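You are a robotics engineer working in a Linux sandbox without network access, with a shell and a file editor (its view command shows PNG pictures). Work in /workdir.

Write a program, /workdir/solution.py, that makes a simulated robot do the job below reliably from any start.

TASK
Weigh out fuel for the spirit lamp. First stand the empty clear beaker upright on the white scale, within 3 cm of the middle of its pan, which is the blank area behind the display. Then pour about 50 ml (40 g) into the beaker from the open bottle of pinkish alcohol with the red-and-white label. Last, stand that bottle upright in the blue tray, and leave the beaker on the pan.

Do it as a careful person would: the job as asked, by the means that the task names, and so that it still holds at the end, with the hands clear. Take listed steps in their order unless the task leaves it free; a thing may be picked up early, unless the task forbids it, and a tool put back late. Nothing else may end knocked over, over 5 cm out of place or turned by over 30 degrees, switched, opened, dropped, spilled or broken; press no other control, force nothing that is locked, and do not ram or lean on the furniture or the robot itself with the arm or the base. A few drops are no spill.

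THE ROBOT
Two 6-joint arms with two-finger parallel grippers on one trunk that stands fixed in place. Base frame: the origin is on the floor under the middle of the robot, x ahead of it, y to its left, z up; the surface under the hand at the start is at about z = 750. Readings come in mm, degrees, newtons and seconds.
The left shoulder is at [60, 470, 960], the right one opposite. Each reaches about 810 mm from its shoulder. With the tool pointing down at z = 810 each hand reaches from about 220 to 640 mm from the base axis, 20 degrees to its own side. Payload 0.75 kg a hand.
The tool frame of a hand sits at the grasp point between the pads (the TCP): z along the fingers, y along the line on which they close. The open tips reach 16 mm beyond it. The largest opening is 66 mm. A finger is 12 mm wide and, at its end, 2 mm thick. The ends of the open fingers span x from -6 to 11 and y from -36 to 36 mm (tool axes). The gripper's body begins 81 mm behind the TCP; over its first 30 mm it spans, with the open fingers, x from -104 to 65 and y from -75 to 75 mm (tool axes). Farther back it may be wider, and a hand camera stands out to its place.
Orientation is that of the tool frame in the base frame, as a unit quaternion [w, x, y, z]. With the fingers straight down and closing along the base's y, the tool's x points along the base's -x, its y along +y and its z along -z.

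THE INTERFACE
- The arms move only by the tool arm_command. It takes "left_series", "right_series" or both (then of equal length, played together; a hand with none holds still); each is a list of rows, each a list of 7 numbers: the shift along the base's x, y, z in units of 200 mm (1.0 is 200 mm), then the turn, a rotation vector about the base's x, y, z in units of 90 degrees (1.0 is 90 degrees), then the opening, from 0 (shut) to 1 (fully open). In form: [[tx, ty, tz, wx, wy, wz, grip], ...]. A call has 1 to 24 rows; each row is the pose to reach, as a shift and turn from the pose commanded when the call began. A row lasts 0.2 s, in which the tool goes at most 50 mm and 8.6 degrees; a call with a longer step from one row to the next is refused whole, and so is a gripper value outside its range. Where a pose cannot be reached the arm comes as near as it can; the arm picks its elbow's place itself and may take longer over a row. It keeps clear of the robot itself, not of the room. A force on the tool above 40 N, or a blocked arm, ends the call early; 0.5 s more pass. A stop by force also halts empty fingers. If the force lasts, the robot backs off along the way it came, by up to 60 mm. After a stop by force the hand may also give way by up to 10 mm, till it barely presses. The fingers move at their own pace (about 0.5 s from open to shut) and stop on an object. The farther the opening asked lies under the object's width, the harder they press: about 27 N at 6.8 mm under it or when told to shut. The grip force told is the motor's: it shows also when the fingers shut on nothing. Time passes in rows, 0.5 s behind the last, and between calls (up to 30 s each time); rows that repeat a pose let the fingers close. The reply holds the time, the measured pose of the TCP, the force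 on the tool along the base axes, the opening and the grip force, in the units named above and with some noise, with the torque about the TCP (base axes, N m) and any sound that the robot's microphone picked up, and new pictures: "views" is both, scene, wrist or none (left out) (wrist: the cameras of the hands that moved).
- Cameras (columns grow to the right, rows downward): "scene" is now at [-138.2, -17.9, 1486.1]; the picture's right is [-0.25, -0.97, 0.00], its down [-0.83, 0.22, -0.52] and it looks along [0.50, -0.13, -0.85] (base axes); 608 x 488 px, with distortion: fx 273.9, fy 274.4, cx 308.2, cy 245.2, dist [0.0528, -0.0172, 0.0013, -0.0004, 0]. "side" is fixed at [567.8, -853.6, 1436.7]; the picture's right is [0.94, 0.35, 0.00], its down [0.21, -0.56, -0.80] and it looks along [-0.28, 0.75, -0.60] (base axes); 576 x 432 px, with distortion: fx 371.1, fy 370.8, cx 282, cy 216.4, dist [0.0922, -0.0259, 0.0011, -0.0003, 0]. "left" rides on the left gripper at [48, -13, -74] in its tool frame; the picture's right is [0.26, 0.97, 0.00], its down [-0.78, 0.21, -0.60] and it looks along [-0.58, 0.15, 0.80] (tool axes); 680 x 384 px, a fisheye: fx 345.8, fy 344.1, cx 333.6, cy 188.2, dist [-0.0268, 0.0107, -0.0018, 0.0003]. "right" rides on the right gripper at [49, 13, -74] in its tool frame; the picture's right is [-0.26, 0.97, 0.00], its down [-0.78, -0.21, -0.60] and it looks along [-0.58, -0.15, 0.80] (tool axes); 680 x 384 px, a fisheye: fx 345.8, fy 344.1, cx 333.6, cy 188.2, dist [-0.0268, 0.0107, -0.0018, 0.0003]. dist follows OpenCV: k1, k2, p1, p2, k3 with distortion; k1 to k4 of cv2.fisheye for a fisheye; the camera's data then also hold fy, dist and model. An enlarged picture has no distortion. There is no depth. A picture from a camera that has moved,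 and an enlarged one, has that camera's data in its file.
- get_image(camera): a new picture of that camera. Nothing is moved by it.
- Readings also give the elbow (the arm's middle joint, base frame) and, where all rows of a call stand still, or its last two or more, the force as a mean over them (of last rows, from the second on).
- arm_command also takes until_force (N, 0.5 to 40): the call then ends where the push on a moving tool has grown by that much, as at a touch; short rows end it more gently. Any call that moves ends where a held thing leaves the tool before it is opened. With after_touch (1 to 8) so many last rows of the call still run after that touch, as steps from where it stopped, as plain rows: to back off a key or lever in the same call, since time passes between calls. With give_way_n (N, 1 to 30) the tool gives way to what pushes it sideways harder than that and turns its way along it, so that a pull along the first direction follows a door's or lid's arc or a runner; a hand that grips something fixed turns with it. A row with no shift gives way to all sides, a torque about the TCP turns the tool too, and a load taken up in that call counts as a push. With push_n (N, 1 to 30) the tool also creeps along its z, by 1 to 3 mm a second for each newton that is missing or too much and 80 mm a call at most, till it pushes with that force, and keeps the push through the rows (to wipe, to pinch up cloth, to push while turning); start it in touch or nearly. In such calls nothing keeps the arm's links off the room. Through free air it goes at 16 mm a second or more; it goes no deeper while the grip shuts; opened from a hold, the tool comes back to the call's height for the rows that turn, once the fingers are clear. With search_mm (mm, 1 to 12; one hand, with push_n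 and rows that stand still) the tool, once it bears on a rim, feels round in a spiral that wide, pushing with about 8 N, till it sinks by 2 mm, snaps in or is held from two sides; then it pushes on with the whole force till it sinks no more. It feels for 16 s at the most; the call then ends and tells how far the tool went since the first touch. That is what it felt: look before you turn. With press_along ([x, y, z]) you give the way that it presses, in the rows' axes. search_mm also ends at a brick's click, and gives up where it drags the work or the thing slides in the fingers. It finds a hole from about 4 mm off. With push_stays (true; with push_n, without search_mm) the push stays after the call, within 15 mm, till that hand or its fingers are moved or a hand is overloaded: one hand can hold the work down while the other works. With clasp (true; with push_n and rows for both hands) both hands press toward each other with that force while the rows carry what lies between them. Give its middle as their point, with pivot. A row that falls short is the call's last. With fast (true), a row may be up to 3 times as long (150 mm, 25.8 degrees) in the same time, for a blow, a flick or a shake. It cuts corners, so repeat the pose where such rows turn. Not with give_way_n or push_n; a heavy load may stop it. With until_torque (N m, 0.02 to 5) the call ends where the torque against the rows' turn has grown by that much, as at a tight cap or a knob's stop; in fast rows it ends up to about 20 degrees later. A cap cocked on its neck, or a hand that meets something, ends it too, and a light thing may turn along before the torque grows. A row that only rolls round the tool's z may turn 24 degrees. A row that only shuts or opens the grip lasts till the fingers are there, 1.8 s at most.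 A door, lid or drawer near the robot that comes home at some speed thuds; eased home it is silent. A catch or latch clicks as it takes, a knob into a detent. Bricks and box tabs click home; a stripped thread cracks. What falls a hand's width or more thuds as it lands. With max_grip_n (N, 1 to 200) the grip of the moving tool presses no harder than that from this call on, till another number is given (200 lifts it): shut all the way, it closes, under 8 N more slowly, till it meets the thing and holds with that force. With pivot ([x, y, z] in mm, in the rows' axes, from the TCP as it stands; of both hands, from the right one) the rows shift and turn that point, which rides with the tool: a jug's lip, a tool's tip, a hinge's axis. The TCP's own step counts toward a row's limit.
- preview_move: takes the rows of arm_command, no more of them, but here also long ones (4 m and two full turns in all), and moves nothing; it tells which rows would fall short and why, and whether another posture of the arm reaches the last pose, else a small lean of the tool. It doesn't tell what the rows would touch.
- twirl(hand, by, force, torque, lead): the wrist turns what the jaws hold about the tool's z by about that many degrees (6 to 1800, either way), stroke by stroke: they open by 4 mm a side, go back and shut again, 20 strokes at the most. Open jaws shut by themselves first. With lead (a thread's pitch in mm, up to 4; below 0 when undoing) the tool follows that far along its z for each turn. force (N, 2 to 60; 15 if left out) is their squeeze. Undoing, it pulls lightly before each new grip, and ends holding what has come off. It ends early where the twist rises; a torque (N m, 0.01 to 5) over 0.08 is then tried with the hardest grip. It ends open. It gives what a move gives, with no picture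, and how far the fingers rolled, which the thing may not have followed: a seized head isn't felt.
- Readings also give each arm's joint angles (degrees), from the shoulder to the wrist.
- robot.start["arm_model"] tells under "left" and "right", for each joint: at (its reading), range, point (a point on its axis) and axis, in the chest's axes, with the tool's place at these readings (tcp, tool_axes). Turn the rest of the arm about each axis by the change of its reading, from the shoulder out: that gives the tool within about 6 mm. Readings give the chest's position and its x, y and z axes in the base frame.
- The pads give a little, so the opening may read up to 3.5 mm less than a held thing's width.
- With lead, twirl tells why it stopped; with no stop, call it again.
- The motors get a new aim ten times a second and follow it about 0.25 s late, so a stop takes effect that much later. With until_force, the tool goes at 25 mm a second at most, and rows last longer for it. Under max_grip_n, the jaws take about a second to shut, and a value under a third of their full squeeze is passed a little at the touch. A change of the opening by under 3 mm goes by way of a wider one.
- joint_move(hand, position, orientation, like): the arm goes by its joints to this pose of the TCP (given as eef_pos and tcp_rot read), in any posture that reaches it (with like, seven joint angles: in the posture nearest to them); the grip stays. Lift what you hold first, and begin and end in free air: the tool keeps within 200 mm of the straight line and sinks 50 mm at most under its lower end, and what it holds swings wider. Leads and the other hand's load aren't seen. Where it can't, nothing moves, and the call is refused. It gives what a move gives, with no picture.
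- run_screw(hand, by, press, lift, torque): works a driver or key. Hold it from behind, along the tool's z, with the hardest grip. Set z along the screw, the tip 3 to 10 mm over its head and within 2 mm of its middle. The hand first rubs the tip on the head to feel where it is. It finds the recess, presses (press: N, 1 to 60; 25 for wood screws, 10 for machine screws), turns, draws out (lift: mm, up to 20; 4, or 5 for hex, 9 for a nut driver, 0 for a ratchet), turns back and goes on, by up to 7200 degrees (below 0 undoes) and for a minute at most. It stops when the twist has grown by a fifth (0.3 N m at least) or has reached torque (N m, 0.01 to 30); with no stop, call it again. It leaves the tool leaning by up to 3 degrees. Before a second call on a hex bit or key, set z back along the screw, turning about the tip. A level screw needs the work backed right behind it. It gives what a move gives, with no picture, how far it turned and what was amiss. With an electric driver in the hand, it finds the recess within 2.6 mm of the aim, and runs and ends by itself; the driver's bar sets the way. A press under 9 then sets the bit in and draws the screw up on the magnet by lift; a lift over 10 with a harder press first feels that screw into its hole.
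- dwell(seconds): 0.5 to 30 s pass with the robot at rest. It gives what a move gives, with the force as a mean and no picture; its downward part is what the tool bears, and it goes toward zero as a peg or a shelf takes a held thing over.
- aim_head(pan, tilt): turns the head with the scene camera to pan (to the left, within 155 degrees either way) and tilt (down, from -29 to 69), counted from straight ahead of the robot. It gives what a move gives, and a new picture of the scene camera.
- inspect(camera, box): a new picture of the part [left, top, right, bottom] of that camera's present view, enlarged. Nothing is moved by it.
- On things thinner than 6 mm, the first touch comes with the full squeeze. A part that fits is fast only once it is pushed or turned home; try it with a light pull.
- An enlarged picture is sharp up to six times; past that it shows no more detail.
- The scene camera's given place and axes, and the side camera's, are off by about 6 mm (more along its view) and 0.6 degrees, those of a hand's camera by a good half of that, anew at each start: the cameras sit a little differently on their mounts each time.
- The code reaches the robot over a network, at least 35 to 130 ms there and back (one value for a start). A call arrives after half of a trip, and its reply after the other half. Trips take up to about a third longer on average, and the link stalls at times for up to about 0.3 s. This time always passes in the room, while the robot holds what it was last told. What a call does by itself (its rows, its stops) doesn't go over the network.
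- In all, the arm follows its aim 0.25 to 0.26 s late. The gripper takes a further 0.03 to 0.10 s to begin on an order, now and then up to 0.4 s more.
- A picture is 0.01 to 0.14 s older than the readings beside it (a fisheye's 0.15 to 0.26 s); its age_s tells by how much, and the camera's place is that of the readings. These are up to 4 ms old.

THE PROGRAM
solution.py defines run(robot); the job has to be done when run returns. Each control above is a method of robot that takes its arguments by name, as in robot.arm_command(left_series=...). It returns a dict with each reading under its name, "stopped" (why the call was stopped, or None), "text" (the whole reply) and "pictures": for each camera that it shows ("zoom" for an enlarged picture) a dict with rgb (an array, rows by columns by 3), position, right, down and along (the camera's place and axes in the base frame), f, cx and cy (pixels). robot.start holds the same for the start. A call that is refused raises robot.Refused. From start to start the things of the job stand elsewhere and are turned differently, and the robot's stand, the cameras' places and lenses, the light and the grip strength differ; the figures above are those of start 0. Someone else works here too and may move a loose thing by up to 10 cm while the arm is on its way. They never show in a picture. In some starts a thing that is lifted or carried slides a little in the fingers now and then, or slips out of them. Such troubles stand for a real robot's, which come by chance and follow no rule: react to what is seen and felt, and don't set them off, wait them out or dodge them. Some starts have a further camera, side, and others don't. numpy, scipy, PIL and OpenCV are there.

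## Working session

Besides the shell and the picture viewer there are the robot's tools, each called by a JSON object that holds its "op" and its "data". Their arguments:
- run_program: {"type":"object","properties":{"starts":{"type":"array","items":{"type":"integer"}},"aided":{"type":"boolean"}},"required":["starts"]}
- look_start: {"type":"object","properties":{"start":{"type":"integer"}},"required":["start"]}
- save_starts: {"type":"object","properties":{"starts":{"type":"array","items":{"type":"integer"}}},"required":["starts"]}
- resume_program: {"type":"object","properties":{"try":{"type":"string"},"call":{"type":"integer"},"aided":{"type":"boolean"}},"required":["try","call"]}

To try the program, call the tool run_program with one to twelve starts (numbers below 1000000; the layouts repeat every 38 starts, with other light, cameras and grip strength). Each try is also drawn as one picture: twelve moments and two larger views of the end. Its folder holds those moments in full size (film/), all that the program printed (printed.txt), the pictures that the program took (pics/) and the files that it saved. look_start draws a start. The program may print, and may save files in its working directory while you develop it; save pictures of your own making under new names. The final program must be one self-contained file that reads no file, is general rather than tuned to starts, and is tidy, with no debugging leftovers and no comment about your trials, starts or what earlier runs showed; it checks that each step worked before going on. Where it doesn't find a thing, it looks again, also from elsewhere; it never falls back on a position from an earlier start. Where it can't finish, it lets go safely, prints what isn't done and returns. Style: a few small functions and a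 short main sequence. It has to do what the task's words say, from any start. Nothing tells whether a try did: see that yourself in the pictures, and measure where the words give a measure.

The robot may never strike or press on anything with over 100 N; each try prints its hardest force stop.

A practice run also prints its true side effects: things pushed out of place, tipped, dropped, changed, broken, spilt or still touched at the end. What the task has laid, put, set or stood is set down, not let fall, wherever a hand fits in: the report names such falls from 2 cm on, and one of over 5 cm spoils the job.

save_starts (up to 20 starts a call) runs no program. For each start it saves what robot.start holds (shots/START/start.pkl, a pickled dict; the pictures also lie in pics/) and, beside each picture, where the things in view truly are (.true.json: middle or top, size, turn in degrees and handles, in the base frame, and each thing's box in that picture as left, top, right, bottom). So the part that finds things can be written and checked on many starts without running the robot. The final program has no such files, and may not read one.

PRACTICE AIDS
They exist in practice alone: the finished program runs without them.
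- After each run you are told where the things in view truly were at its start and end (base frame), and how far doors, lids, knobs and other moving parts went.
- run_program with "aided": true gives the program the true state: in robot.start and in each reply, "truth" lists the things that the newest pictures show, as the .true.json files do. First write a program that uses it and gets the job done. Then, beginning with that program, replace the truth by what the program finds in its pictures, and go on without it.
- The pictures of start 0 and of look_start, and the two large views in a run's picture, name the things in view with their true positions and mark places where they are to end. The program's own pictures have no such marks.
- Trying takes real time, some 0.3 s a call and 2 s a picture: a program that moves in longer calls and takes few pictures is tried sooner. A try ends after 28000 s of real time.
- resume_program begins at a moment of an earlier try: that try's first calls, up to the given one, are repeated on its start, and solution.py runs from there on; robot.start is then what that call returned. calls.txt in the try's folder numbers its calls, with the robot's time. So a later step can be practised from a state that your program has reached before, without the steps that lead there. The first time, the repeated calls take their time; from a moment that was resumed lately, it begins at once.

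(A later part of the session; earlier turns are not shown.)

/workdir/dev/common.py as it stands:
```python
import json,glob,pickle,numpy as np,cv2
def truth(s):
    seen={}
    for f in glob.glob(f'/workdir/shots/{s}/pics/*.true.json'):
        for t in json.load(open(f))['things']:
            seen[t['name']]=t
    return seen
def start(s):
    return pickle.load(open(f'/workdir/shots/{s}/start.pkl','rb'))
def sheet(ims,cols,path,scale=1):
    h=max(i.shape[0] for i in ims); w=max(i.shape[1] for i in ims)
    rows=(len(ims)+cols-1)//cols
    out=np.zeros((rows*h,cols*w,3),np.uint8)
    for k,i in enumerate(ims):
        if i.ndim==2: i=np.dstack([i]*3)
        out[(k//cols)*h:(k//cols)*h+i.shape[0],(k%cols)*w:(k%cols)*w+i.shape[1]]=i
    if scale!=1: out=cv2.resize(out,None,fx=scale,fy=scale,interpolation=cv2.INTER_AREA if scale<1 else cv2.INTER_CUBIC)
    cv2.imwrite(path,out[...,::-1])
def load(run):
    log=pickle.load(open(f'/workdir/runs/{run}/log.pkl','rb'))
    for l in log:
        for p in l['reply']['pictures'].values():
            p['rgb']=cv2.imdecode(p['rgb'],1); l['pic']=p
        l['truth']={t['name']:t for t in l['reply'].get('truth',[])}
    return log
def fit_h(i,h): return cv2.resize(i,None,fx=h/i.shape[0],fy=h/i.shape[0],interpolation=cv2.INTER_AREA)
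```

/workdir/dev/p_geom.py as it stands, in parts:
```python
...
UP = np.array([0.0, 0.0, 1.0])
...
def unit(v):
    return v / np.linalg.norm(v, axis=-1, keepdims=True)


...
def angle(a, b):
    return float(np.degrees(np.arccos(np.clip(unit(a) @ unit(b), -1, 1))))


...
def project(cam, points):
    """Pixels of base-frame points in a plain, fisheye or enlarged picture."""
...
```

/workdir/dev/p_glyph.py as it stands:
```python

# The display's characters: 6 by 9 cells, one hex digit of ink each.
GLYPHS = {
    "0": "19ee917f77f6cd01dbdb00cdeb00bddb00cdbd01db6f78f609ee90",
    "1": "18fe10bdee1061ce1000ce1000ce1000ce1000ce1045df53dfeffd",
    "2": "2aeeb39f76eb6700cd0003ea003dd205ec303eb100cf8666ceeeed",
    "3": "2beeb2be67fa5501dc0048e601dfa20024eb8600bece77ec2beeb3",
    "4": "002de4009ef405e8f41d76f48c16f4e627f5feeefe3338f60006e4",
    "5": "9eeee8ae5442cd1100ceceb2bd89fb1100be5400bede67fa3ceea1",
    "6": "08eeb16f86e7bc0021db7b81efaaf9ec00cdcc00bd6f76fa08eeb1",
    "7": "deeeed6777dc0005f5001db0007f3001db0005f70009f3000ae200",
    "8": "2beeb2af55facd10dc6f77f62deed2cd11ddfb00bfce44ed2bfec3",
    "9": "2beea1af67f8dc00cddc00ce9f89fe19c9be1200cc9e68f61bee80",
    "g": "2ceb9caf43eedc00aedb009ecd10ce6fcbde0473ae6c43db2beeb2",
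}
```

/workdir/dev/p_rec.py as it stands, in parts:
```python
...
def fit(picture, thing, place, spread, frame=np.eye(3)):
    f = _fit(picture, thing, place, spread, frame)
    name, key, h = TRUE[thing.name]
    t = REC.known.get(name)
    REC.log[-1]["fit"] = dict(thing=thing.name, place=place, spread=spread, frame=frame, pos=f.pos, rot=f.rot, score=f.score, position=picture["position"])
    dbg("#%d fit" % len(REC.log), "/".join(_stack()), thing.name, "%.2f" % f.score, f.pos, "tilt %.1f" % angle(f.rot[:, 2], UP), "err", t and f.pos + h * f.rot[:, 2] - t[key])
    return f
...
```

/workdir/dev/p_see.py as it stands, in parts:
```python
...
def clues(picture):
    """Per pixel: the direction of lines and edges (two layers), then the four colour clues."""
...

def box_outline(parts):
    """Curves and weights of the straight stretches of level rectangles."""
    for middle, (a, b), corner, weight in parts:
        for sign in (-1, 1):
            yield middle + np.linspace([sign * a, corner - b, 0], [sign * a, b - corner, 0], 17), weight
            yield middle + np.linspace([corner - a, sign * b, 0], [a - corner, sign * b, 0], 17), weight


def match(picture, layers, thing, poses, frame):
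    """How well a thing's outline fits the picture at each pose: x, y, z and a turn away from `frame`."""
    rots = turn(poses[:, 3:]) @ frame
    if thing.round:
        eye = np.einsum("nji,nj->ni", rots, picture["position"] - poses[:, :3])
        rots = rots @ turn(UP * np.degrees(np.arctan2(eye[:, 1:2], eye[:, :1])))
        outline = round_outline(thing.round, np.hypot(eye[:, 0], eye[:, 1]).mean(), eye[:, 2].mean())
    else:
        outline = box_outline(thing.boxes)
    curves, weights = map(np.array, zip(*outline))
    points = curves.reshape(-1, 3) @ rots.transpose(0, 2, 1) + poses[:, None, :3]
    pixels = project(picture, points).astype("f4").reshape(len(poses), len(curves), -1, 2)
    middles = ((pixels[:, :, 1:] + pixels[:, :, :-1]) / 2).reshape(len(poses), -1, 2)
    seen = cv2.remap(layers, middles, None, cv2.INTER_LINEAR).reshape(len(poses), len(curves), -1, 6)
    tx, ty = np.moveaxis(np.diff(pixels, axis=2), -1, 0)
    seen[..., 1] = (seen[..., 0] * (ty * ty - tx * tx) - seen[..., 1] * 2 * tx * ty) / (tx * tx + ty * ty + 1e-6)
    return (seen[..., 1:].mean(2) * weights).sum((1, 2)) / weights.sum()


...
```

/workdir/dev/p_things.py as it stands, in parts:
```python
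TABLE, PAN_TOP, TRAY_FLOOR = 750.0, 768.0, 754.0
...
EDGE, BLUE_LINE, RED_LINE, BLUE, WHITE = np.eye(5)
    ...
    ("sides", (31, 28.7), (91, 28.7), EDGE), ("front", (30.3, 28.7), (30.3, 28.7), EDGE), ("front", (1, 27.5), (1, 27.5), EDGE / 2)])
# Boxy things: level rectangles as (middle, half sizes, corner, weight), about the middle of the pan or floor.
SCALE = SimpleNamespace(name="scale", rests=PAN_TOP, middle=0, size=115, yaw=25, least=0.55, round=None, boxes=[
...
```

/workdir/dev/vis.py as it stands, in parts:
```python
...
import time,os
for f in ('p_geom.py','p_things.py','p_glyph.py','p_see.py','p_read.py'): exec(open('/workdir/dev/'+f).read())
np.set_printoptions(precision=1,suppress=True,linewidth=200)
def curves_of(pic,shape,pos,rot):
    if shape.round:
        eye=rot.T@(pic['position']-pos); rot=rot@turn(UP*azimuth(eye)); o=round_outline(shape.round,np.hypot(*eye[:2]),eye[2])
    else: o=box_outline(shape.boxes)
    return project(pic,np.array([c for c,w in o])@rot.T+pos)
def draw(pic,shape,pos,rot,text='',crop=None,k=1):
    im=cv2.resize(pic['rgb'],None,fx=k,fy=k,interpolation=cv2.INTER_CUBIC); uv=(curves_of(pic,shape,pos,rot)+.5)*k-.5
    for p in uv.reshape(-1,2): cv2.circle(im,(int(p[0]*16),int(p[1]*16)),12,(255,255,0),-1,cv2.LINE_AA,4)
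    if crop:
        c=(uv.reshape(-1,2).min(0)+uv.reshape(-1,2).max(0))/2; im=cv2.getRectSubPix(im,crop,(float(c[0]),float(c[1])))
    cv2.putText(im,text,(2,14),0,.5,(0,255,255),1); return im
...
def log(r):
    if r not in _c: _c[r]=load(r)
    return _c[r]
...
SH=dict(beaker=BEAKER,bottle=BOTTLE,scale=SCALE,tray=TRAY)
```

```bash
cd /workdir/dev; cat > t9.py <<'E'
from vis import *
L=log('010_start7')
ims=[]
for l in L:
    if 'fit' in l and l['call']=='get_image' and l['n']<25:
        f=l['fit']; print(l['n'],l['tag'],f['pos'],f['score'],angle(f['rot'][:,2],UP))
        ims.append(draw(l['pic'],SH[f['thing']],f['pos'],f['rot'],'%d %.2f'%(l['n'],f['score'])))
        ims.append(l['pic']['rgb'])
sheet(ims[:4],2,'/workdir/pics/s7_look.png')
E
python3 t9.py; grep -v -e MOVED -e "'taken'" ../runs/010_start7/trace.txt | sed -n 1,40p | cut -c1-220
```

```text
15 pick_beaker/hand_look [492.6 110.5 750. ] 0.7000370174646378 2.495343860310619
18 pick_beaker/hand_look [488.8 115.7 746.8] 0.2518116421997547 1.9510771662323818
19 pick_beaker/hand_look [489.7 112.5 749.7] 0.22854451253078878 3.306738267049552
#1 2.0 [change_posture] l [329.9, 469.4, 1109.7] off [ 42.  434.6  60.6] gap 66.0 Fz 7.3 TRUE [488.0, 109.0, 798.0] tilt 0 foot 750.0 
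#2 3.6 [change_posture] r [328.6, -492.5, 1109.4] off [  -6.2 -240.8   -3.5] gap 66.0 Fz 9.3 TRUE [343.0, -286.0, 829.0] tilt 0 foot 750.0 
#3 7.3 [change_posture] r [423.0, -501.2, 1018.0] off [ 97.6  -8.  -97.5] gap 66.0 Fz 9.9 TRUE [343.0, -286.0, 829.0] tilt 0 foot 750.0 
#4 8.4 [__init__/turn_head]  
     #5 fit __init__/locate/spot scale 1.06 [464.  -95.3 765.8] tilt 0.0 err [-4.  -4.3 -2.2]
     #6 fit __init__/locate/spot scale 1.08 [463.2 -95.7 765.6] tilt 0.0 err [-4.8 -4.7 -2.4]
     #7 fit beaker_on_pan/locate/spot scale 1.08 [461.4 -95.1 768.7] tilt 0.0 err [-6.6 -4.1  0.7]
     #8 fit beaker_on_pan/locate/spot scale 1.09 [461.4 -95.4 768. ] tilt 0.0 err [-6.6 -4.4  0. ]
     #9 fit beaker_on_pan/locate/spot beaker 0.78 [478.6 104.2 757.5] tilt 0.0 err [-9.4 -4.8  7. ]
     #10 fit beaker_on_pan/locate/spot beaker 0.81 [479.6 104.2 755.6] tilt 0.0 err [-8.4 -4.8  5.1]
     #11 fit pick_beaker/locate/spot beaker 0.81 [479.5 104.3 756.3] tilt 0.0 err [-8.5 -4.7  5.8]
     #12 fit pick_beaker/locate/spot beaker 0.81 [479.6 104.3 755.6] tilt 0.0 err [-8.4 -4.7  5.1]
#13 17.7 [pick_beaker/move] l [464.1, 138.9, 998.8] off [-0.2 -0.9 -1.2] gap 66.0 Fz -5.2 TRUE [488.0, 109.0, 798.0] tilt 0 foot 750.0 
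#14 19.0 [pick_beaker/move] l [464.0, 137.9, 902.8] off [-0.3 -1.9 -0.1] gap 66.0 Fz 5.7 TRUE [488.0, 109.0, 798.0] tilt 0 foot 750.0 
     #15 fit pick_beaker/hand_look beaker 0.70 [492.6 110.5 750. ] tilt 2.5 err [ 2.5  1.9 -0.5]
#16 21.4 [pick_beaker/move] l [448.6, 121.3, 888.8] off [-0.2  1.8 -2.2] gap 49.9 Fz -4.3 TRUE [488.0, 109.0, 798.0] tilt 0 foot 750.0 
#17 23.0 [pick_beaker/move] l [457.8, 103.1, 842.1] off [1.6 0.8 1.5] gap 49.9 Fz 4.1 TRUE [488.0, 109.0, 798.0] tilt 0 foot 750.0 
     #18 fit pick_beaker/hand_look beaker 0.25 [488.8 115.7 746.8] tilt 2.0 err [-0.6  5.9 -3.8]
     #19 fit pick_beaker/hand_look beaker 0.23 [489.7 112.5 749.7] tilt 3.3 err [-0.6  4.9 -0.9]
#20 25.1 [withdraw/set_grip] l [458.0, 102.6, 842.0] off [1.8 0.3 1.4] gap 66.0 Fz 3.0 TRUE [488.0, 109.0, 798.0] tilt 0 foot 750.0 
#21 27.5 [withdraw/move] l [439.2, 144.4, 911.6] off [ 0.3  1.9 -3.6] gap 66.0 Fz -5.4 TRUE [488.0, 109.0, 798.0] tilt 0 foot 750.0 
#22 28.9 [withdraw/move] l [438.1, 144.4, 1020.7] off [-0.8  1.9  0.7] gap 66.0 Fz -8.0 TRUE [488.0, 109.0, 798.0] tilt 0 foot 750.0 
#23 30.6 [withdraw/change_posture] l [330.9, 468.4, 1109.8] off [-108.   325.9   89.8] gap 66.0 Fz 7.3 TRUE [488.0, 109.0, 798.0] tilt 0 foot 750.0 
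#24 31.3 [withdraw/change_posture] r [421.3, -501.3, 1014.8] off [-0.9  0.4 -2.6] gap 66.0 Fz 4.7 TRUE [343.0, -286.0, 829.0] tilt 0 foot 750.0 
     #25 fit beaker_on_pan/locate/spot scale 1.08 [461.5 -95.1 768.6] tilt 0.0 err [-6.5 -4.1  0.6]
     #26 fit beaker_on_pan/locate/spot scale 1.09 [461.3 -95.4 768.1] tilt 0.0 err [-6.7 -4.4  0.1]
     #27 fit beaker_on_pan/locate/spot beaker 0.82 [479.6 104.3 756.2] tilt 0.0 err [-8.4 -4.7  5.7]
     #28 fit beaker_on_pan/locate/spot beaker 0.80 [479.5 104.3 755.7] tilt 0.0 err [-8.5 -4.7  5.2]
     #29 fit pick_beaker/locate/spot beaker 0.81 [479.1 104.2 756.8] tilt 0.0 err [-8.9 -4.8  6.3]
     #30 fit pick_beaker/locate/spot beaker 0.80 [479.4 104.3 755.8] tilt 0.0 err [-8.6 -4.7  5.3]
#31 38.5 [pick_beaker/move] l [463.3, 138.4, 999.2] off [-1.  -1.4 -0.8] gap 66.0 Fz -6.0 TRUE [488.0, 109.0, 798.0] tilt 0 foot 750.0 
#32 39.9 [pick_beaker/move] l [464.2, 140.4, 904.3] off [-0.1  0.6  1.4] gap 66.0 Fz 5.1 TRUE [488.0, 109.0, 798.0] tilt 0 foot 750.0 
     #33 fit pick_beaker/hand_look beaker 0.69 [492.5 111.2 749.7] tilt 2.5 err [ 2.5  2.6 -0.8]
#34 42.3 [pick_beaker/move] l [450.8, 118.7, 892.5] off [ 2.  -1.6  1.7] gap 49.9 Fz -3.4 TRUE [488.0, 109.0, 798.0] tilt 0 foot 750.0 
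#35 43.9 [pick_beaker/move] l [456.6, 101.2, 839.8] off [ 0.4 -1.8 -0.6] gap 49.9 Fz 5.7 TRUE [488.0, 109.0, 798.0] tilt 0 foot 750.0 
     #36 fit pick_beaker/hand_look beaker 0.28 [488.  114.7 747.2] tilt 1.0 err [-0.8  5.4 -3.3]
     #37 fit pick_beaker/hand_look beaker 0.29 [488.3 115.5 748. ] tilt 1.5 err [-0.8  5.9 -2.5]
#38 46.2 [withdraw/set_grip] l [456.8, 100.7, 840.0] off [ 0.6 -2.3 -0.4] gap 66.0 Fz 3.1 TRUE [488.0, 109.0, 798.0] tilt 0 foot 750.0 
#39 48.5 [withdraw/move] l [438.3, 144.9, 913.9] off [-0.6  1.6 -1.1] gap 66.0 Fz -5.4 TRUE [488.0, 109.0, 798.0] tilt 0 foot 750.0 
#40 49.9 [withdraw/move] l [439.0, 144.3, 1019.3] off [ 0.1  1.  -0.7] gap 66.0 Fz -8.2 TRUE [488.0, 109.0, 798.0] tilt 0 foot 750.0 
```

View /workdir/pics/s7_look.png

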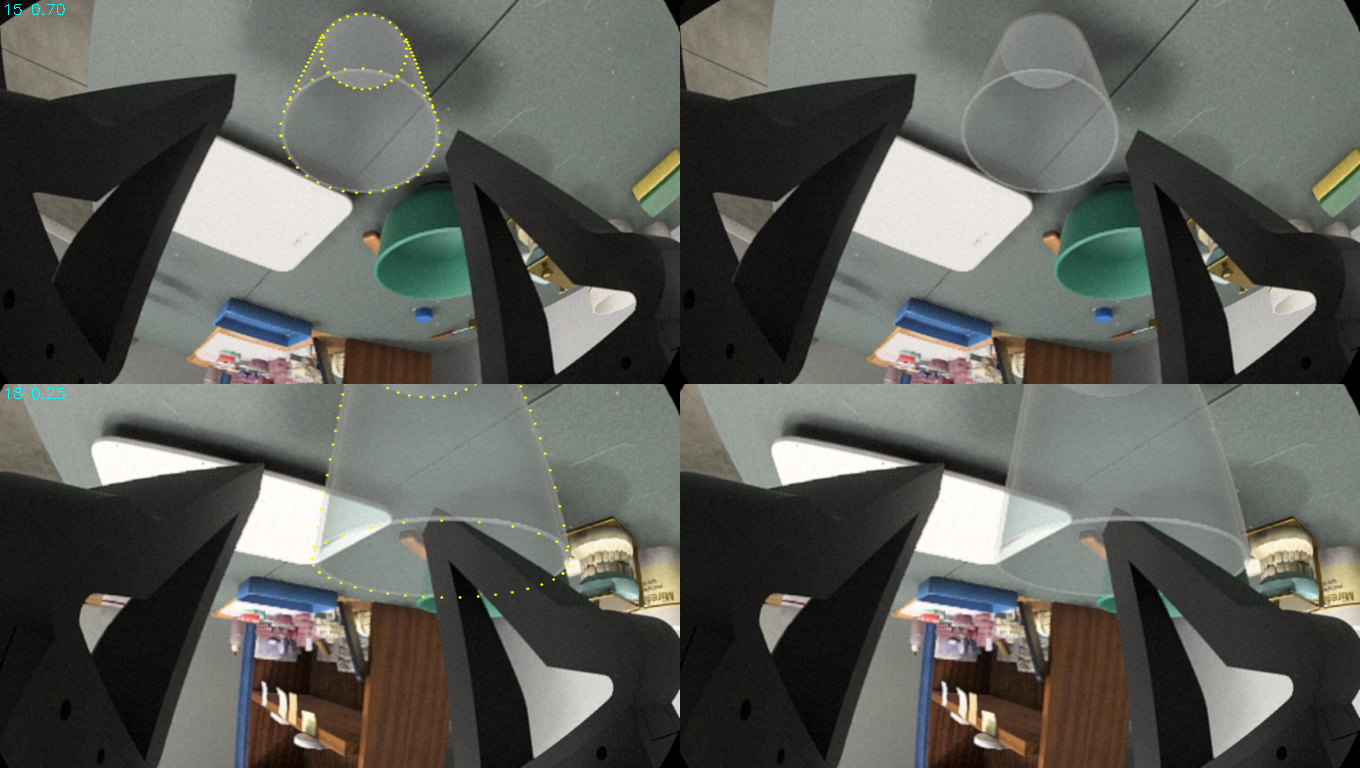

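```bash
cd /workdir/dev; nproc; cat > t9.py <<'E'
from vis import *
L=log('010_start6')
ims=[]
for l in L:
    if 'fit' in l and l['call']=='get_image' and 'pick_bottle' in l['tag']:
        f=l['fit']; print(l['n'],l['tag'],f['pos'],f['score'],angle(f['rot'][:,2],UP))
        ims.append(draw(l['pic'],SH[f['thing']],f['pos'],f['rot'],'%d %.2f'%(l['n'],f['score'])))
sheet(ims[:4],2,'/workdir/pics/s6_look.png')
E
python3 t9.py; grep -v -e MOVED  ../runs/010_start6/trace.txt | grep pick_bottle | grep -v -e bottle_approach -e "'taken'" | cut -c1-220
```

```text
2
82 pick_bottle/hand_look [ 296.1 -174.4  744.7] 0.4216878485182921 2.9004860997616713
84 pick_bottle/hand_look [ 300.7 -173.1  744.6] 0.6269793539494275 2.965339144345639
88 pick_bottle/take_hold/check_hold/hand_look [ 304.5 -161.1  745.6] 0.4770000972350438 2.095281860777866
90 pick_bottle/take_hold/check_hold/hand_look [ 303.7 -163.1  790.3] 0.48331941748658813 2.1462535625762658
     #68 fit pick_bottle/locate/spot bottle 0.70 [ 340.9 -191.2  748.9] tilt 0.0 err [ 6.9 -2.2 -1.1]
     #69 fit pick_bottle/locate/spot bottle 0.79 [ 339.7 -190.9  750.1] tilt 0.0 err [ 5.7 -1.9  0.1]
#79 65.1 [pick_bottle/move] r [293.3, -267.9, 1000.9] off [-1.4  0.9  0.9] gap 66.0 Fz -0.6 TRUE [334.0, -189.0, 829.0] tilt 0 foot 750.0 
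     #80 fit pick_bottle/spot bottle 0.81 [ 339.7 -190.9  750.1] tilt 0.0 err [ 5.7 -1.9  0.1]
#81 68.0 [pick_bottle/move] r [298.3, -269.4, 846.4] off [ 3.6 -0.6  1.4] gap 66.0 Fz 9.5 TRUE [334.0, -189.0, 829.0] tilt 0 foot 750.0 
     #82 fit pick_bottle/hand_look bottle 0.42 [ 296.1 -174.4  744.7] tilt 2.9 err [-33.9  15.1  -5.4]
#83 70.8 [pick_bottle/move] r [274.7, -219.3, 820.6] off [ 0.8 -0.3 -0.6] gap 66.0 Fz 10.1 TRUE [334.0, -189.0, 829.0] tilt 0 foot 750.0 
     #84 fit pick_bottle/hand_look bottle 0.63 [ 300.7 -173.1  744.6] tilt 3.0 err [-29.2  16.1  -5.5]
#85 72.8 [pick_bottle/move] r [278.7, -216.6, 820.3] off [-0.9 -0.4 -0.6] gap 66.0 Fz -14.1 TRUE [334.0, -189.0, 829.0] tilt 0 foot 750.0 
#86 74.8 [pick_bottle/move] r [305.2, -171.7, 821.3] off [0.6 1.2 1.8] gap 66.0 Fz 7.4 TRUE [336.0, -174.0, 830.0] tilt 2 foot 749.0 
#87 76.5 [pick_bottle/take_hold/set_grip] r [305.3, -171.0, 821.2] off [0.7 1.9 1.7] gap 54.2 Fz 10.3 TRUE [332.0, -170.0, 830.0] tilt 2 foot 749.0 
     #88 fit pick_bottle/take_hold/check_hold/hand_look bottle 0.48 [ 304.5 -161.1  745.6] tilt 2.1 err [-26.8  11.8  -5.4]
#89 79.8 [pick_bottle/take_hold/move] r [304.8, -173.0, 866.2] off [ 0.2 -0.1 -3.3] gap 54.2 Fz -16.0 TRUE [330.0, -171.0, 876.0] tilt 1 foot 796.0 
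     #90 fit pick_bottle/take_hold/check_hold/hand_look bottle 0.48 [ 303.7 -163.1  790.3] tilt 2.1 err [-25.5  10.8  -6.8]
```

View /workdir/pics/s6_look.png

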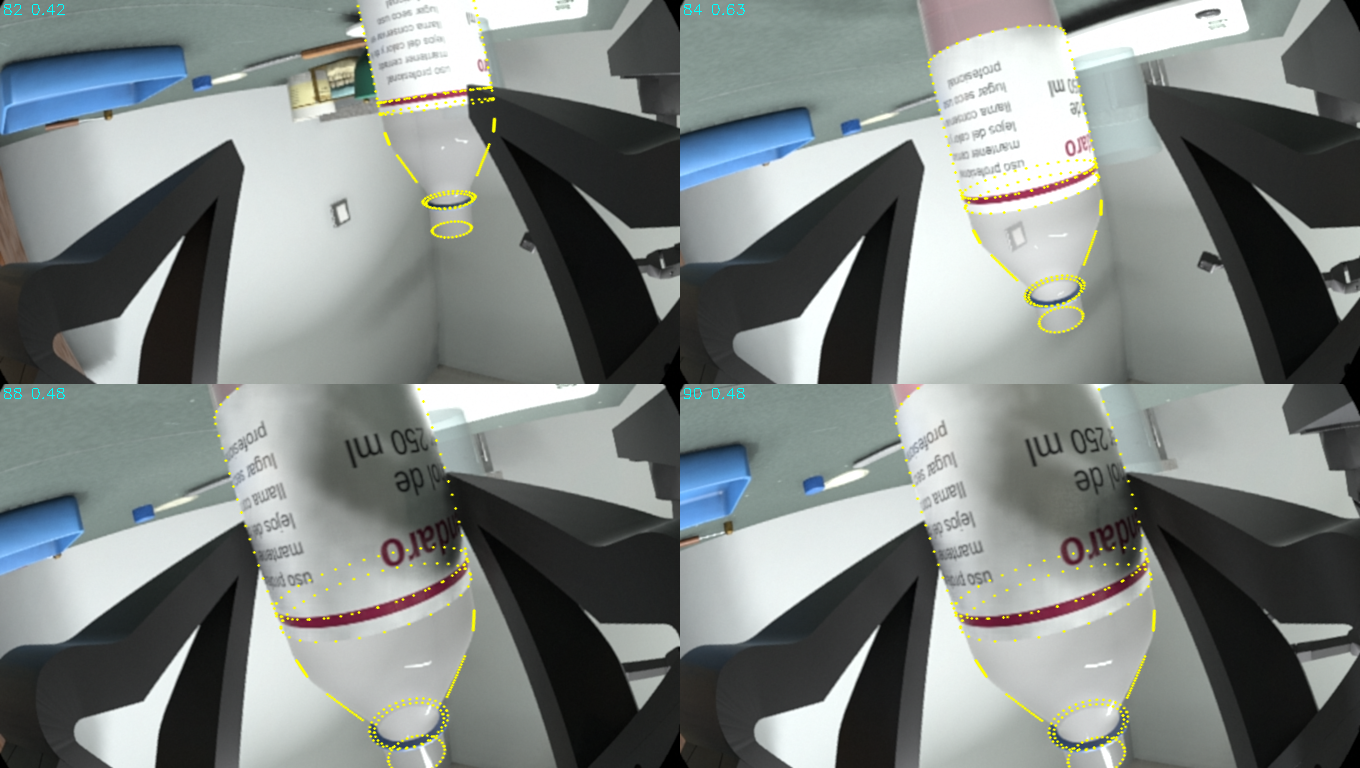

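```bash
cd /workdir/dev; cat > t9.py <<'E'
from vis import *
from scipy.spatial.transform import Rotation
import os
S=sorted(int(s) for s in os.listdir('/workdir/shots'))
print(S)
for side in ('right','left'):
    acc=[]
    for s in S:
        st=start(s); p=st['pictures'][side]
        w,x,y,z=st[side+'_tcp_rot']; R=Rotation.from_quat([x,y,z,w]).as_matrix(); t=np.array(st[side+'_eef_pos'])
        if s<4: print(side,s,(p['position']-t)@R, np.round(np.array(p['along'])@R,3).tolist(), p['f'],p['cx'],p['cy'],p['rgb'].shape)
        # virtual pinhole in the tool frame at the nominal place
        c=(p['position']-t)@R
        al=unit(np.array([0,0,8.])-c); ri=unit(np.array([0,1.,0])-al*al[1]); dn=np.cross(al,ri)
        u,v=np.meshgrid(np.arange(900)-450,np.arange(500)-150)
        pts=c+al*100+(u[...,None]*ri+v[...,None]*dn)*100/600
        g=project(p,pts@R.T+t).astype('f4')
        acc.append(cv2.remap(p['rgb'],g,None,cv2.INTER_LINEAR))
    pickle.dump(acc,open('/tmp/acc_%s.pkl'%side,'wb'))
    dark=np.mean([a.max(-1)<70 for a in acc],0)
    sheet([acc[0],(255*(1-dark)).astype('u1')],2,'/workdir/pics/fingers_%s.png'%side,0.8)
E
python3 t9.py; python3 - <<'E'
import cv2,numpy as np
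cv2.imwrite('/workdir/pics/fingers.png',np.vstack([cv2.imread('/workdir/pics/fingers_%s.png'%s) for s in ('right','left')]))
E
```

```text
[0, 1, 2, 3, 4, 5, 6, 7, 8, 9, 10, 11, 12, 13, 14, 15, 16, 17, 18, 19]
right 0 [ 48.7  12.1 -74.4] [-0.579, -0.153, 0.801] 345.8 333.6 188.2 (384, 680, 3)
right 1 [ 49.   13.3 -74.3] [-0.575, -0.152, 0.804] 345.8 333.6 188.2 (384, 680, 3)
right 2 [ 48.1  12.  -74.6] [-0.577, -0.152, 0.803] 345.8 333.6 188.2 (384, 680, 3)
right 3 [ 49.4  13.  -74.2] [-0.577, -0.152, 0.803] 345.8 333.6 188.2 (384, 680, 3)
left 0 [ 48.4 -13.1 -74.3] [-0.576, 0.153, 0.803] 345.8 333.6 188.2 (384, 680, 3)
left 1 [ 49.1 -12.9 -74.3] [-0.576, 0.154, 0.803] 345.8 333.6 188.2 (384, 680, 3)
left 2 [ 48.4 -13.  -74.2] [-0.577, 0.154, 0.802] 345.8 333.6 188.2 (384, 680, 3)
left 3 [ 48.7 -12.7 -73.7] [-0.576, 0.154, 0.803] 345.8 333.6 188.2 (384, 680, 3)
```

View /workdir/pics/fingers.png

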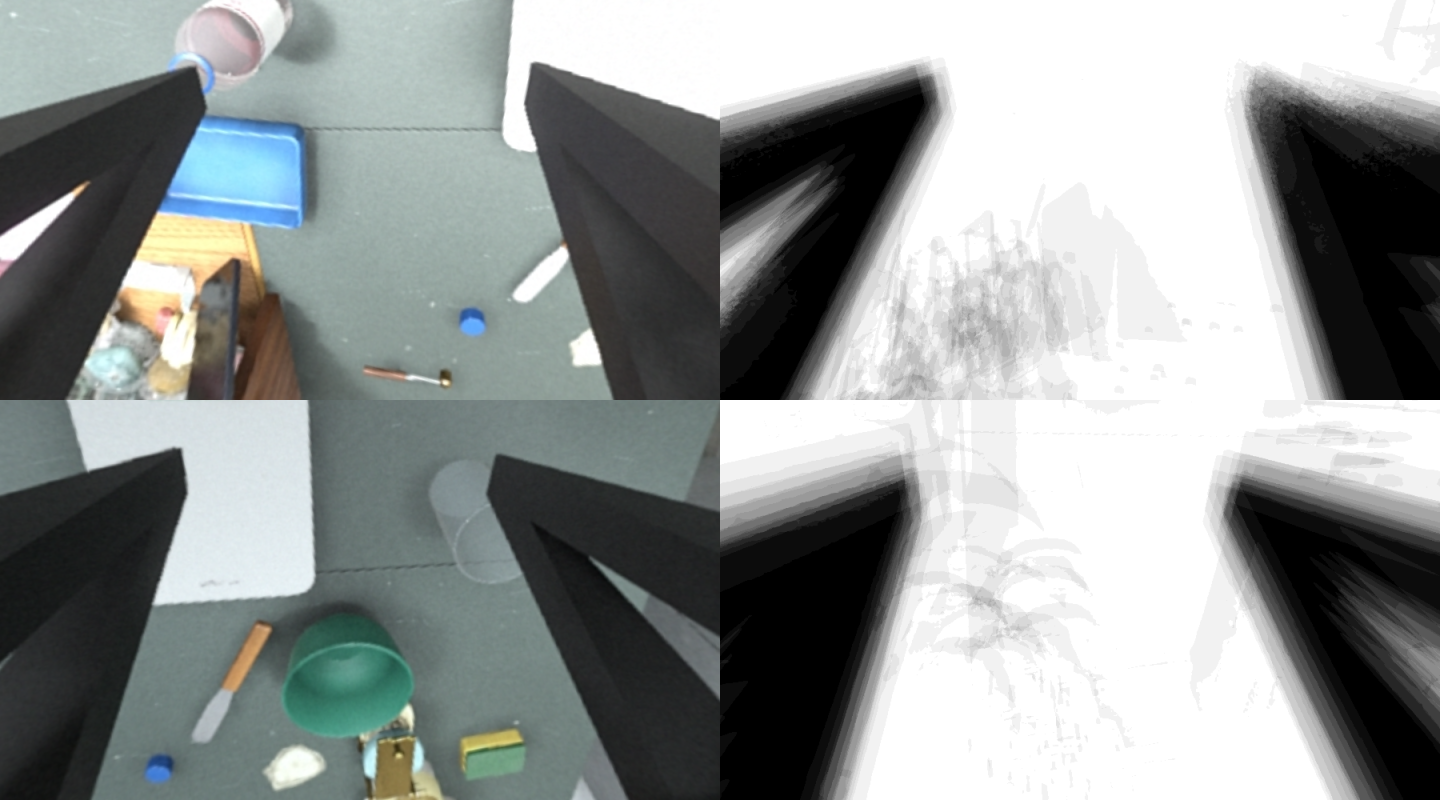

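```bash
cd /workdir/dev; python3 - <<'E'
s=open('p_see.py').read()
a=s.index('def box_outline'); b=s.index('def match(')
s=s[:a]+s[b:]
s=s.replace("        outline = box_outline(thing.boxes)\n","        outline = [(np.linspace(start, end, 17), weight) for start, end, weight in thing.lines]\n")
open('p_see.py','w').write(s)
s=open('p_things.py').read()
a=s.index('# Boxy things')
s=s[:a]+'''

def rectangle(x, z, a, b, corner, weight):
    """The straight stretches of a level rectangle with round corners, its half sizes being a and b."""
    return [((x + s * a, corner - b, z), (x + s * a, b - corner, z), weight) for s in (-1, 1)] + [
        ((x + corner - a, s * b, z), (x + a - corner, s * b, z), weight) for s in (-1, 1)]


# Other things: straight lines as (from, to, weight), about the middle of the pan or floor, or about the TCP.
SCALE = SimpleNamespace(name="scale", rests=PAN_TOP, middle=0, size=115, yaw=25, least=0.55, round=None, lines=(
    rectangle(-19, 0, 110.8, 84.9, 18, 2 * EDGE) + rectangle(-103, 0, 12, 30, 1, EDGE) + rectangle(-5, 0, 75, 70, 10, WHITE)))
TRAY = SimpleNamespace(name="tray", rests=TRAY_FLOOR, middle=15, size=95, yaw=90, least=0.55, round=None, lines=(
    rectangle(0, 26, 79.4, 54.3, 10, 2 * EDGE) + rectangle(0, 26, 72, 47, 10, BLUE)))
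'''
open('p_things.py','w').write(s)
s=open('vis.py').read()
s=s.replace("o=box_outline(shape.boxes)","o=[(np.linspace(a,b,17),w) for a,b,w in shape.lines]")
open('vis.py','w').write(s)
E
cat > t9.py <<'E'
from vis import *
from scipy.optimize import minimize
def model(p):
    A,B,C,D=np.array([p[0],p[1],16]),np.array([p[2],33,16]),np.array([p[3],33,-20]),np.array([p[4],p[5],-10])
    return SimpleNamespace(name='fingers',round=None,lines=[(a*[1,s,1],b*[1,s,1],w*EDGE) for s in (-1,1) for a,b,w in ((A,B,.5),(B,C,1),(A,D,1))])
D=[]
for side,sg in (('right',1),('left',-1)):
    for s in range(20):
        st=start(s); p=st['pictures'][side]
        w,x,y,z=st[side+'_tcp_rot']; R=Rotation.from_quat([x,y,z,w]).as_matrix(); t=np.array(st[side+'_eef_pos'])
        D.append((side,s,p,R,t,clues(p)))
# rays of corners picked in the rectified mean picture (right hand)
c=np.array([48.8,12.7,-74.3]); al=unit(np.array([0,0,8.])-c); ri=unit(np.array([0,1.,0])-al*al[1]); dn=np.cross(al,ri)
def ray(u,v): return al+((u-720)/.8-450)/600*ri+(v/.8-150)/600*dn
for n,(u,v) in dict(A=(932,63),B=(942,107),C=(800,395),D=(725,120),A2=(1250,68),B2=(1242,105),C2=(1325,395)).items():
    r=ray(u,v); print(n,'z16',c+r*(16-c[2])/r[2],'y33',c+r*(np.sign(r[1])*33-c[1])/r[1],'z-10',c+r*(-10-c[2])/r[2])
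pickle.dump(D,open('/tmp/fd.pkl','wb'))
E
python3 t9.py
```

```text
A z16 [  9.4 -32.3  16. ] y33 [  8.8 -33.   17.5] z-10 [ 20.8 -19.3 -10. ]
B z16 [ -1.3 -32.4  16. ] y33 [ -2.  -33.   17.2] z-10 [ 13.1 -19.4 -10. ]
C z16 [-126.4 -116.9   16. ] y33 [-13.  -33.  -42.5] z-10 [-75.9 -79.6 -10. ]
D z16 [ -4.7 -88.8  16. ] y33 [ 24.7 -33.  -33.7] z-10 [ 10.7 -59.6 -10. ]
A2 z16 [ 7.3 33.6 16. ] y33 [ 8.5 33.  13.4] z-10 [ 19.2  27.6 -10. ]
B2 z16 [-1.1 32.9 16. ] y33 [-1.3 33.  16.4] z-10 [ 13.2  27.1 -10. ]
C2 z16 [-102.    67.4   16. ] y33 [ -7.2  33.  -40.8] z-10 [-58.6  51.6 -10. ]
```

```bash
cd /workdir/dev; cat > t9.py <<'E'
from vis import *
from scipy.optimize import minimize
D=pickle.load(open('/tmp/fd.pkl','rb'))
def model(p):
    A,B,C,E=np.array([p[0],p[1],16]),np.array([p[2],33,16]),np.array([p[3],33,-25]),np.array([p[4],p[5],-10])
    return SimpleNamespace(name='fingers',round=None,lines=[(a*[1,s,1],b*[1,s,1],w*EDGE) for s in (-1,1) for a,b,w in ((A,B,.5),(B,C,1),(A,E,1))])
p=np.array([9,33.5,-1.2,-7.5,12,55.])
for it in range(2):
    M=model(p); t0=time.time()
    F=[fit(pic,M,t,[7,7,7,0,0,0],R) for side,s,pic,R,t,cl in D]
    O=np.array([(f.pos-d[4])@d[3] for f,d in zip(F,D)])
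    print('time',(time.time()-t0)/40,'score',np.round(np.sort([f.score for f in F])[[0,1,20,-1]],2).tolist(),'mean',O[:20].mean(0),O[20:].mean(0),'sd',O.std(0))
    cost=lambda q:-np.mean([match(d[2],d[5],model(q),np.r_[f.pos,0,0,0][None],d[3])[0] for f,d in zip(F,D)])
    best=min([minimize(cost,p+dp,method='Nelder-Mead',options=dict(maxfev=250,initial_simplex=np.vstack([p+dp,p+dp+np.eye(6)*.8]))) for dp in ([0,0,0,0,0,0],[0,0,0,0,-2,0],[0,0,0,0,2,0])],key=lambda r:r.fun)
    p=best.x; print(np.round(p,2).tolist(),best.fun)
print(O[:20].T)
sheet([draw(d[2],M,f.pos,f.rot,'%s %d %.2f'%(d[0],d[1],f.score)) for f,d in list(zip(F,D))[::7]],2,'/workdir/pics/fingers2.png')
E
python3 t9.py
```

```text
time 0.5042548418045044 score [0.66, 0.66, 0.78, 0.92] mean [-0.9  0.5  0.2] [-1.2 -0.2 -0.1] sd [3.4 2.  3.5]
[9.27, 33.28, -0.48, -8.57, 14.43, 45.14] -0.8853679876634851
time 0.4889476358890533 score [0.8, 0.81, 0.92, 1.0] mean [-0.9  0.4  0.2] [-1.2 -0.1 -0. ] sd [3.4 2.  3.5]
[9.31, 33.19, -0.44, -8.76, 14.43, 45.13] -0.9183293665840756
[[ 1.5 -2.2  1.1 -5.1 -0.  -3.2  3.1 -0.4  3.6 -3.3 -1.1 -5.4  0.2 -3.3 -2.6 -2.1  0.2 -3.1  2.1  2.6]
 [-0.4  2.5  1.1  2.7 -0.6 -0.6  7.5 -2.6  0.8  0.5  0.3 -2.9  0.9 -0.4  0.3  0.9 -2.8  0.2  0.2  1.1]
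 [-4.4  1.2 -0.2  0.9  1.4  3.6 -7.3  7.  -7.   4.2  7.4  6.  -0.8 -3.3  0.   1.1  1.  -0.8 -0.9 -4.3]]
```

View /workdir/pics/fingers2.png

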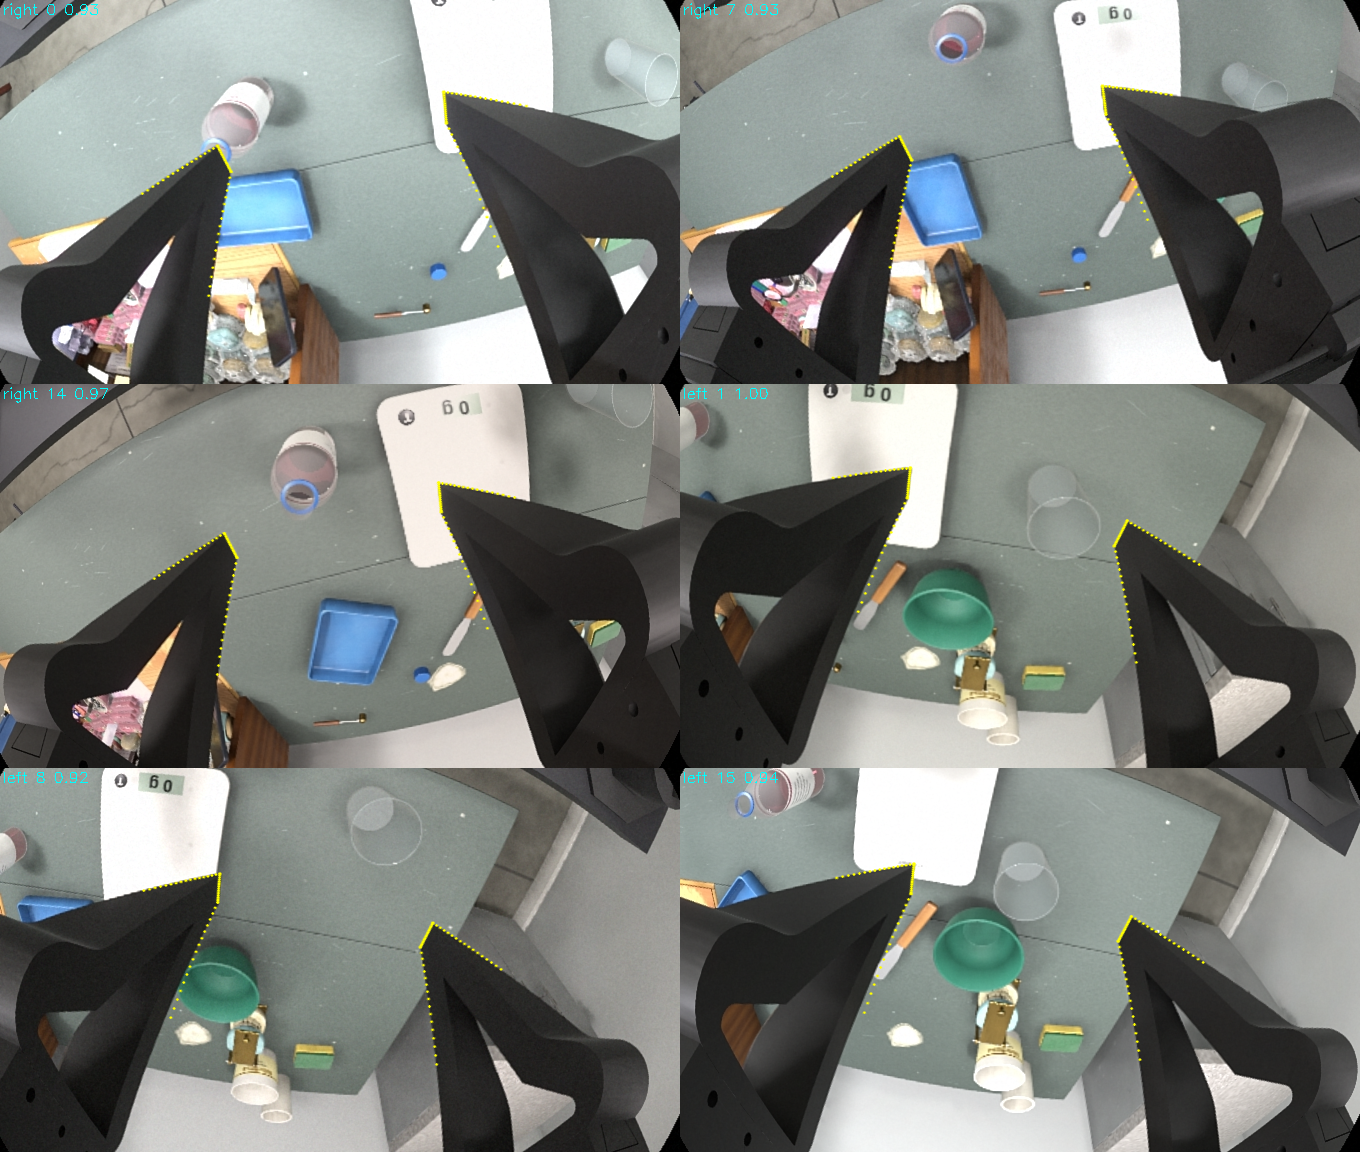

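```bash
cd /workdir/dev; cat > t9.py <<'E'
from vis import *
from scipy.optimize import minimize
D=pickle.load(open('/tmp/fd.pkl','rb'))
def model(p):
    A,B,C,E=np.array([p[0],p[1],16]),np.array([p[2],p[7],16]),np.array([p[3],p[6],-25]),np.array([p[4],p[5],-10])
    return SimpleNamespace(name='fingers',round=None,lines=[(a*[1,s,1],b*[1,s,1],w*EDGE) for s in (-1,1) for a,b,w in ((A,B,.5),(B,C,1),(A,E,1))])
p=np.array([9.3,33.2,-.4,-8.8,14.4,45.1,33,33])
for it in range(3):
    M=model(p); t0=time.time()
    F=[fit(pic,M,t,[11,11,11,0,0,0],R) for side,s,pic,R,t,cl in D]
    O=np.array([(f.pos-d[4])@d[3] for f,d in zip(F,D)])
    print('score',np.round(np.sort([f.score for f in F])[[0,1,20,-1]],2).tolist(),'mean',O[:20].mean(0),O[20:].mean(0),'sd',O.std(0))
    cost=lambda q:-np.mean([match(d[2],d[5],model(q),np.r_[f.pos,0,0,0][None],d[3])[0] for f,d in zip(F,D)])
    best=min([minimize(cost,p+dp,method='Nelder-Mead',options=dict(maxfev=300,initial_simplex=np.vstack([p+dp,p+dp+np.eye(8)*.8]))) for dp in ([0]*8,[0,0,0,3,0,0,2,0],[0,0,0,6,0,0,3,0],[0,0,0,0,2,-2,0,0])[:4 if it==0 else 1]],key=lambda r:r.fun)
    p=best.x; print(np.round(p,2).tolist(),best.fun)
print(O[:20].T); print(O[20:].T)
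sheet([draw(d[2],M,f.pos,f.rot,'%s %d %.2f'%(d[0],d[1],f.score)) for f,d in list(zip(F,D))[6::25]],2,'/workdir/pics/fingers2.png')
E
python3 t9.py
```

```text
score [0.81, 0.82, 0.93, 1.0] mean [-0.8  0.4  0.2] [-1.1 -0.1 -0.1] sd [3.4 2.  3.5]
[9.29, 33.21, -0.43, -12.94, 14.42, 45.09, 35.67, 32.84] -1.0142434778250755
score [0.93, 0.93, 1.05, 1.12] mean [-0.8  0.3  0.2] [-1.1 -0.  -0. ] sd [3.4 1.9 3.5]
[9.31, 33.17, -0.54, -13.76, 14.43, 45.12, 36.09, 32.85] -1.0434806932508944
score [0.93, 0.95, 1.05, 1.12] mean [-0.8  0.3  0.1] [-1.1  0.  -0.1] sd [3.4 1.9 3.5]
[9.31, 33.14, -0.56, -14.01, 14.44, 45.12, 36.21, 32.86] -1.0486745738983152
[[ 1.6 -2.5  1.1 -5.1  0.1 -3.   3.1 -0.3  3.7 -3.3 -0.9 -5.3  0.3 -3.2 -2.5 -2.2  0.2 -3.1  2.2  2.6]
 [-0.5  1.9  1.   2.6 -0.7 -0.7  7.3 -2.8  0.7  0.4  0.3 -3.   0.8 -0.4  0.2  0.7 -3.  -0.1  0.1  0.9]
 [-4.6  2.3 -0.3  0.8  0.9  3.2 -7.4  6.8 -7.3  4.1  7.1  5.8 -1.2 -3.6 -0.2  1.2  0.8 -0.6 -1.1 -4.4]]
[[  0.9   2.8  -4.5  -3.8  -0.7  -2.5  -6.3   7.7  -4.9 -10.3  -2.3   2.7  -3.6  -1.8   3.9  -0.6   1.5  -1.1  -2.9   2.9]
 [ -2.5   0.2  -3.2   0.9   0.3   1.    1.2   0.9  -2.    1.9  -2.7   1.1   0.9   0.7   0.4   1.7   2.8   0.1  -0.5  -2.4]
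 [  3.2   0.9   0.5  -0.3  -5.    0.2   3.2  -0.2   0.4   2.6   3.1  -2.8   0.5   0.9  -8.8  -1.3   2.7  -1.5  -1.9   1.7]]
```

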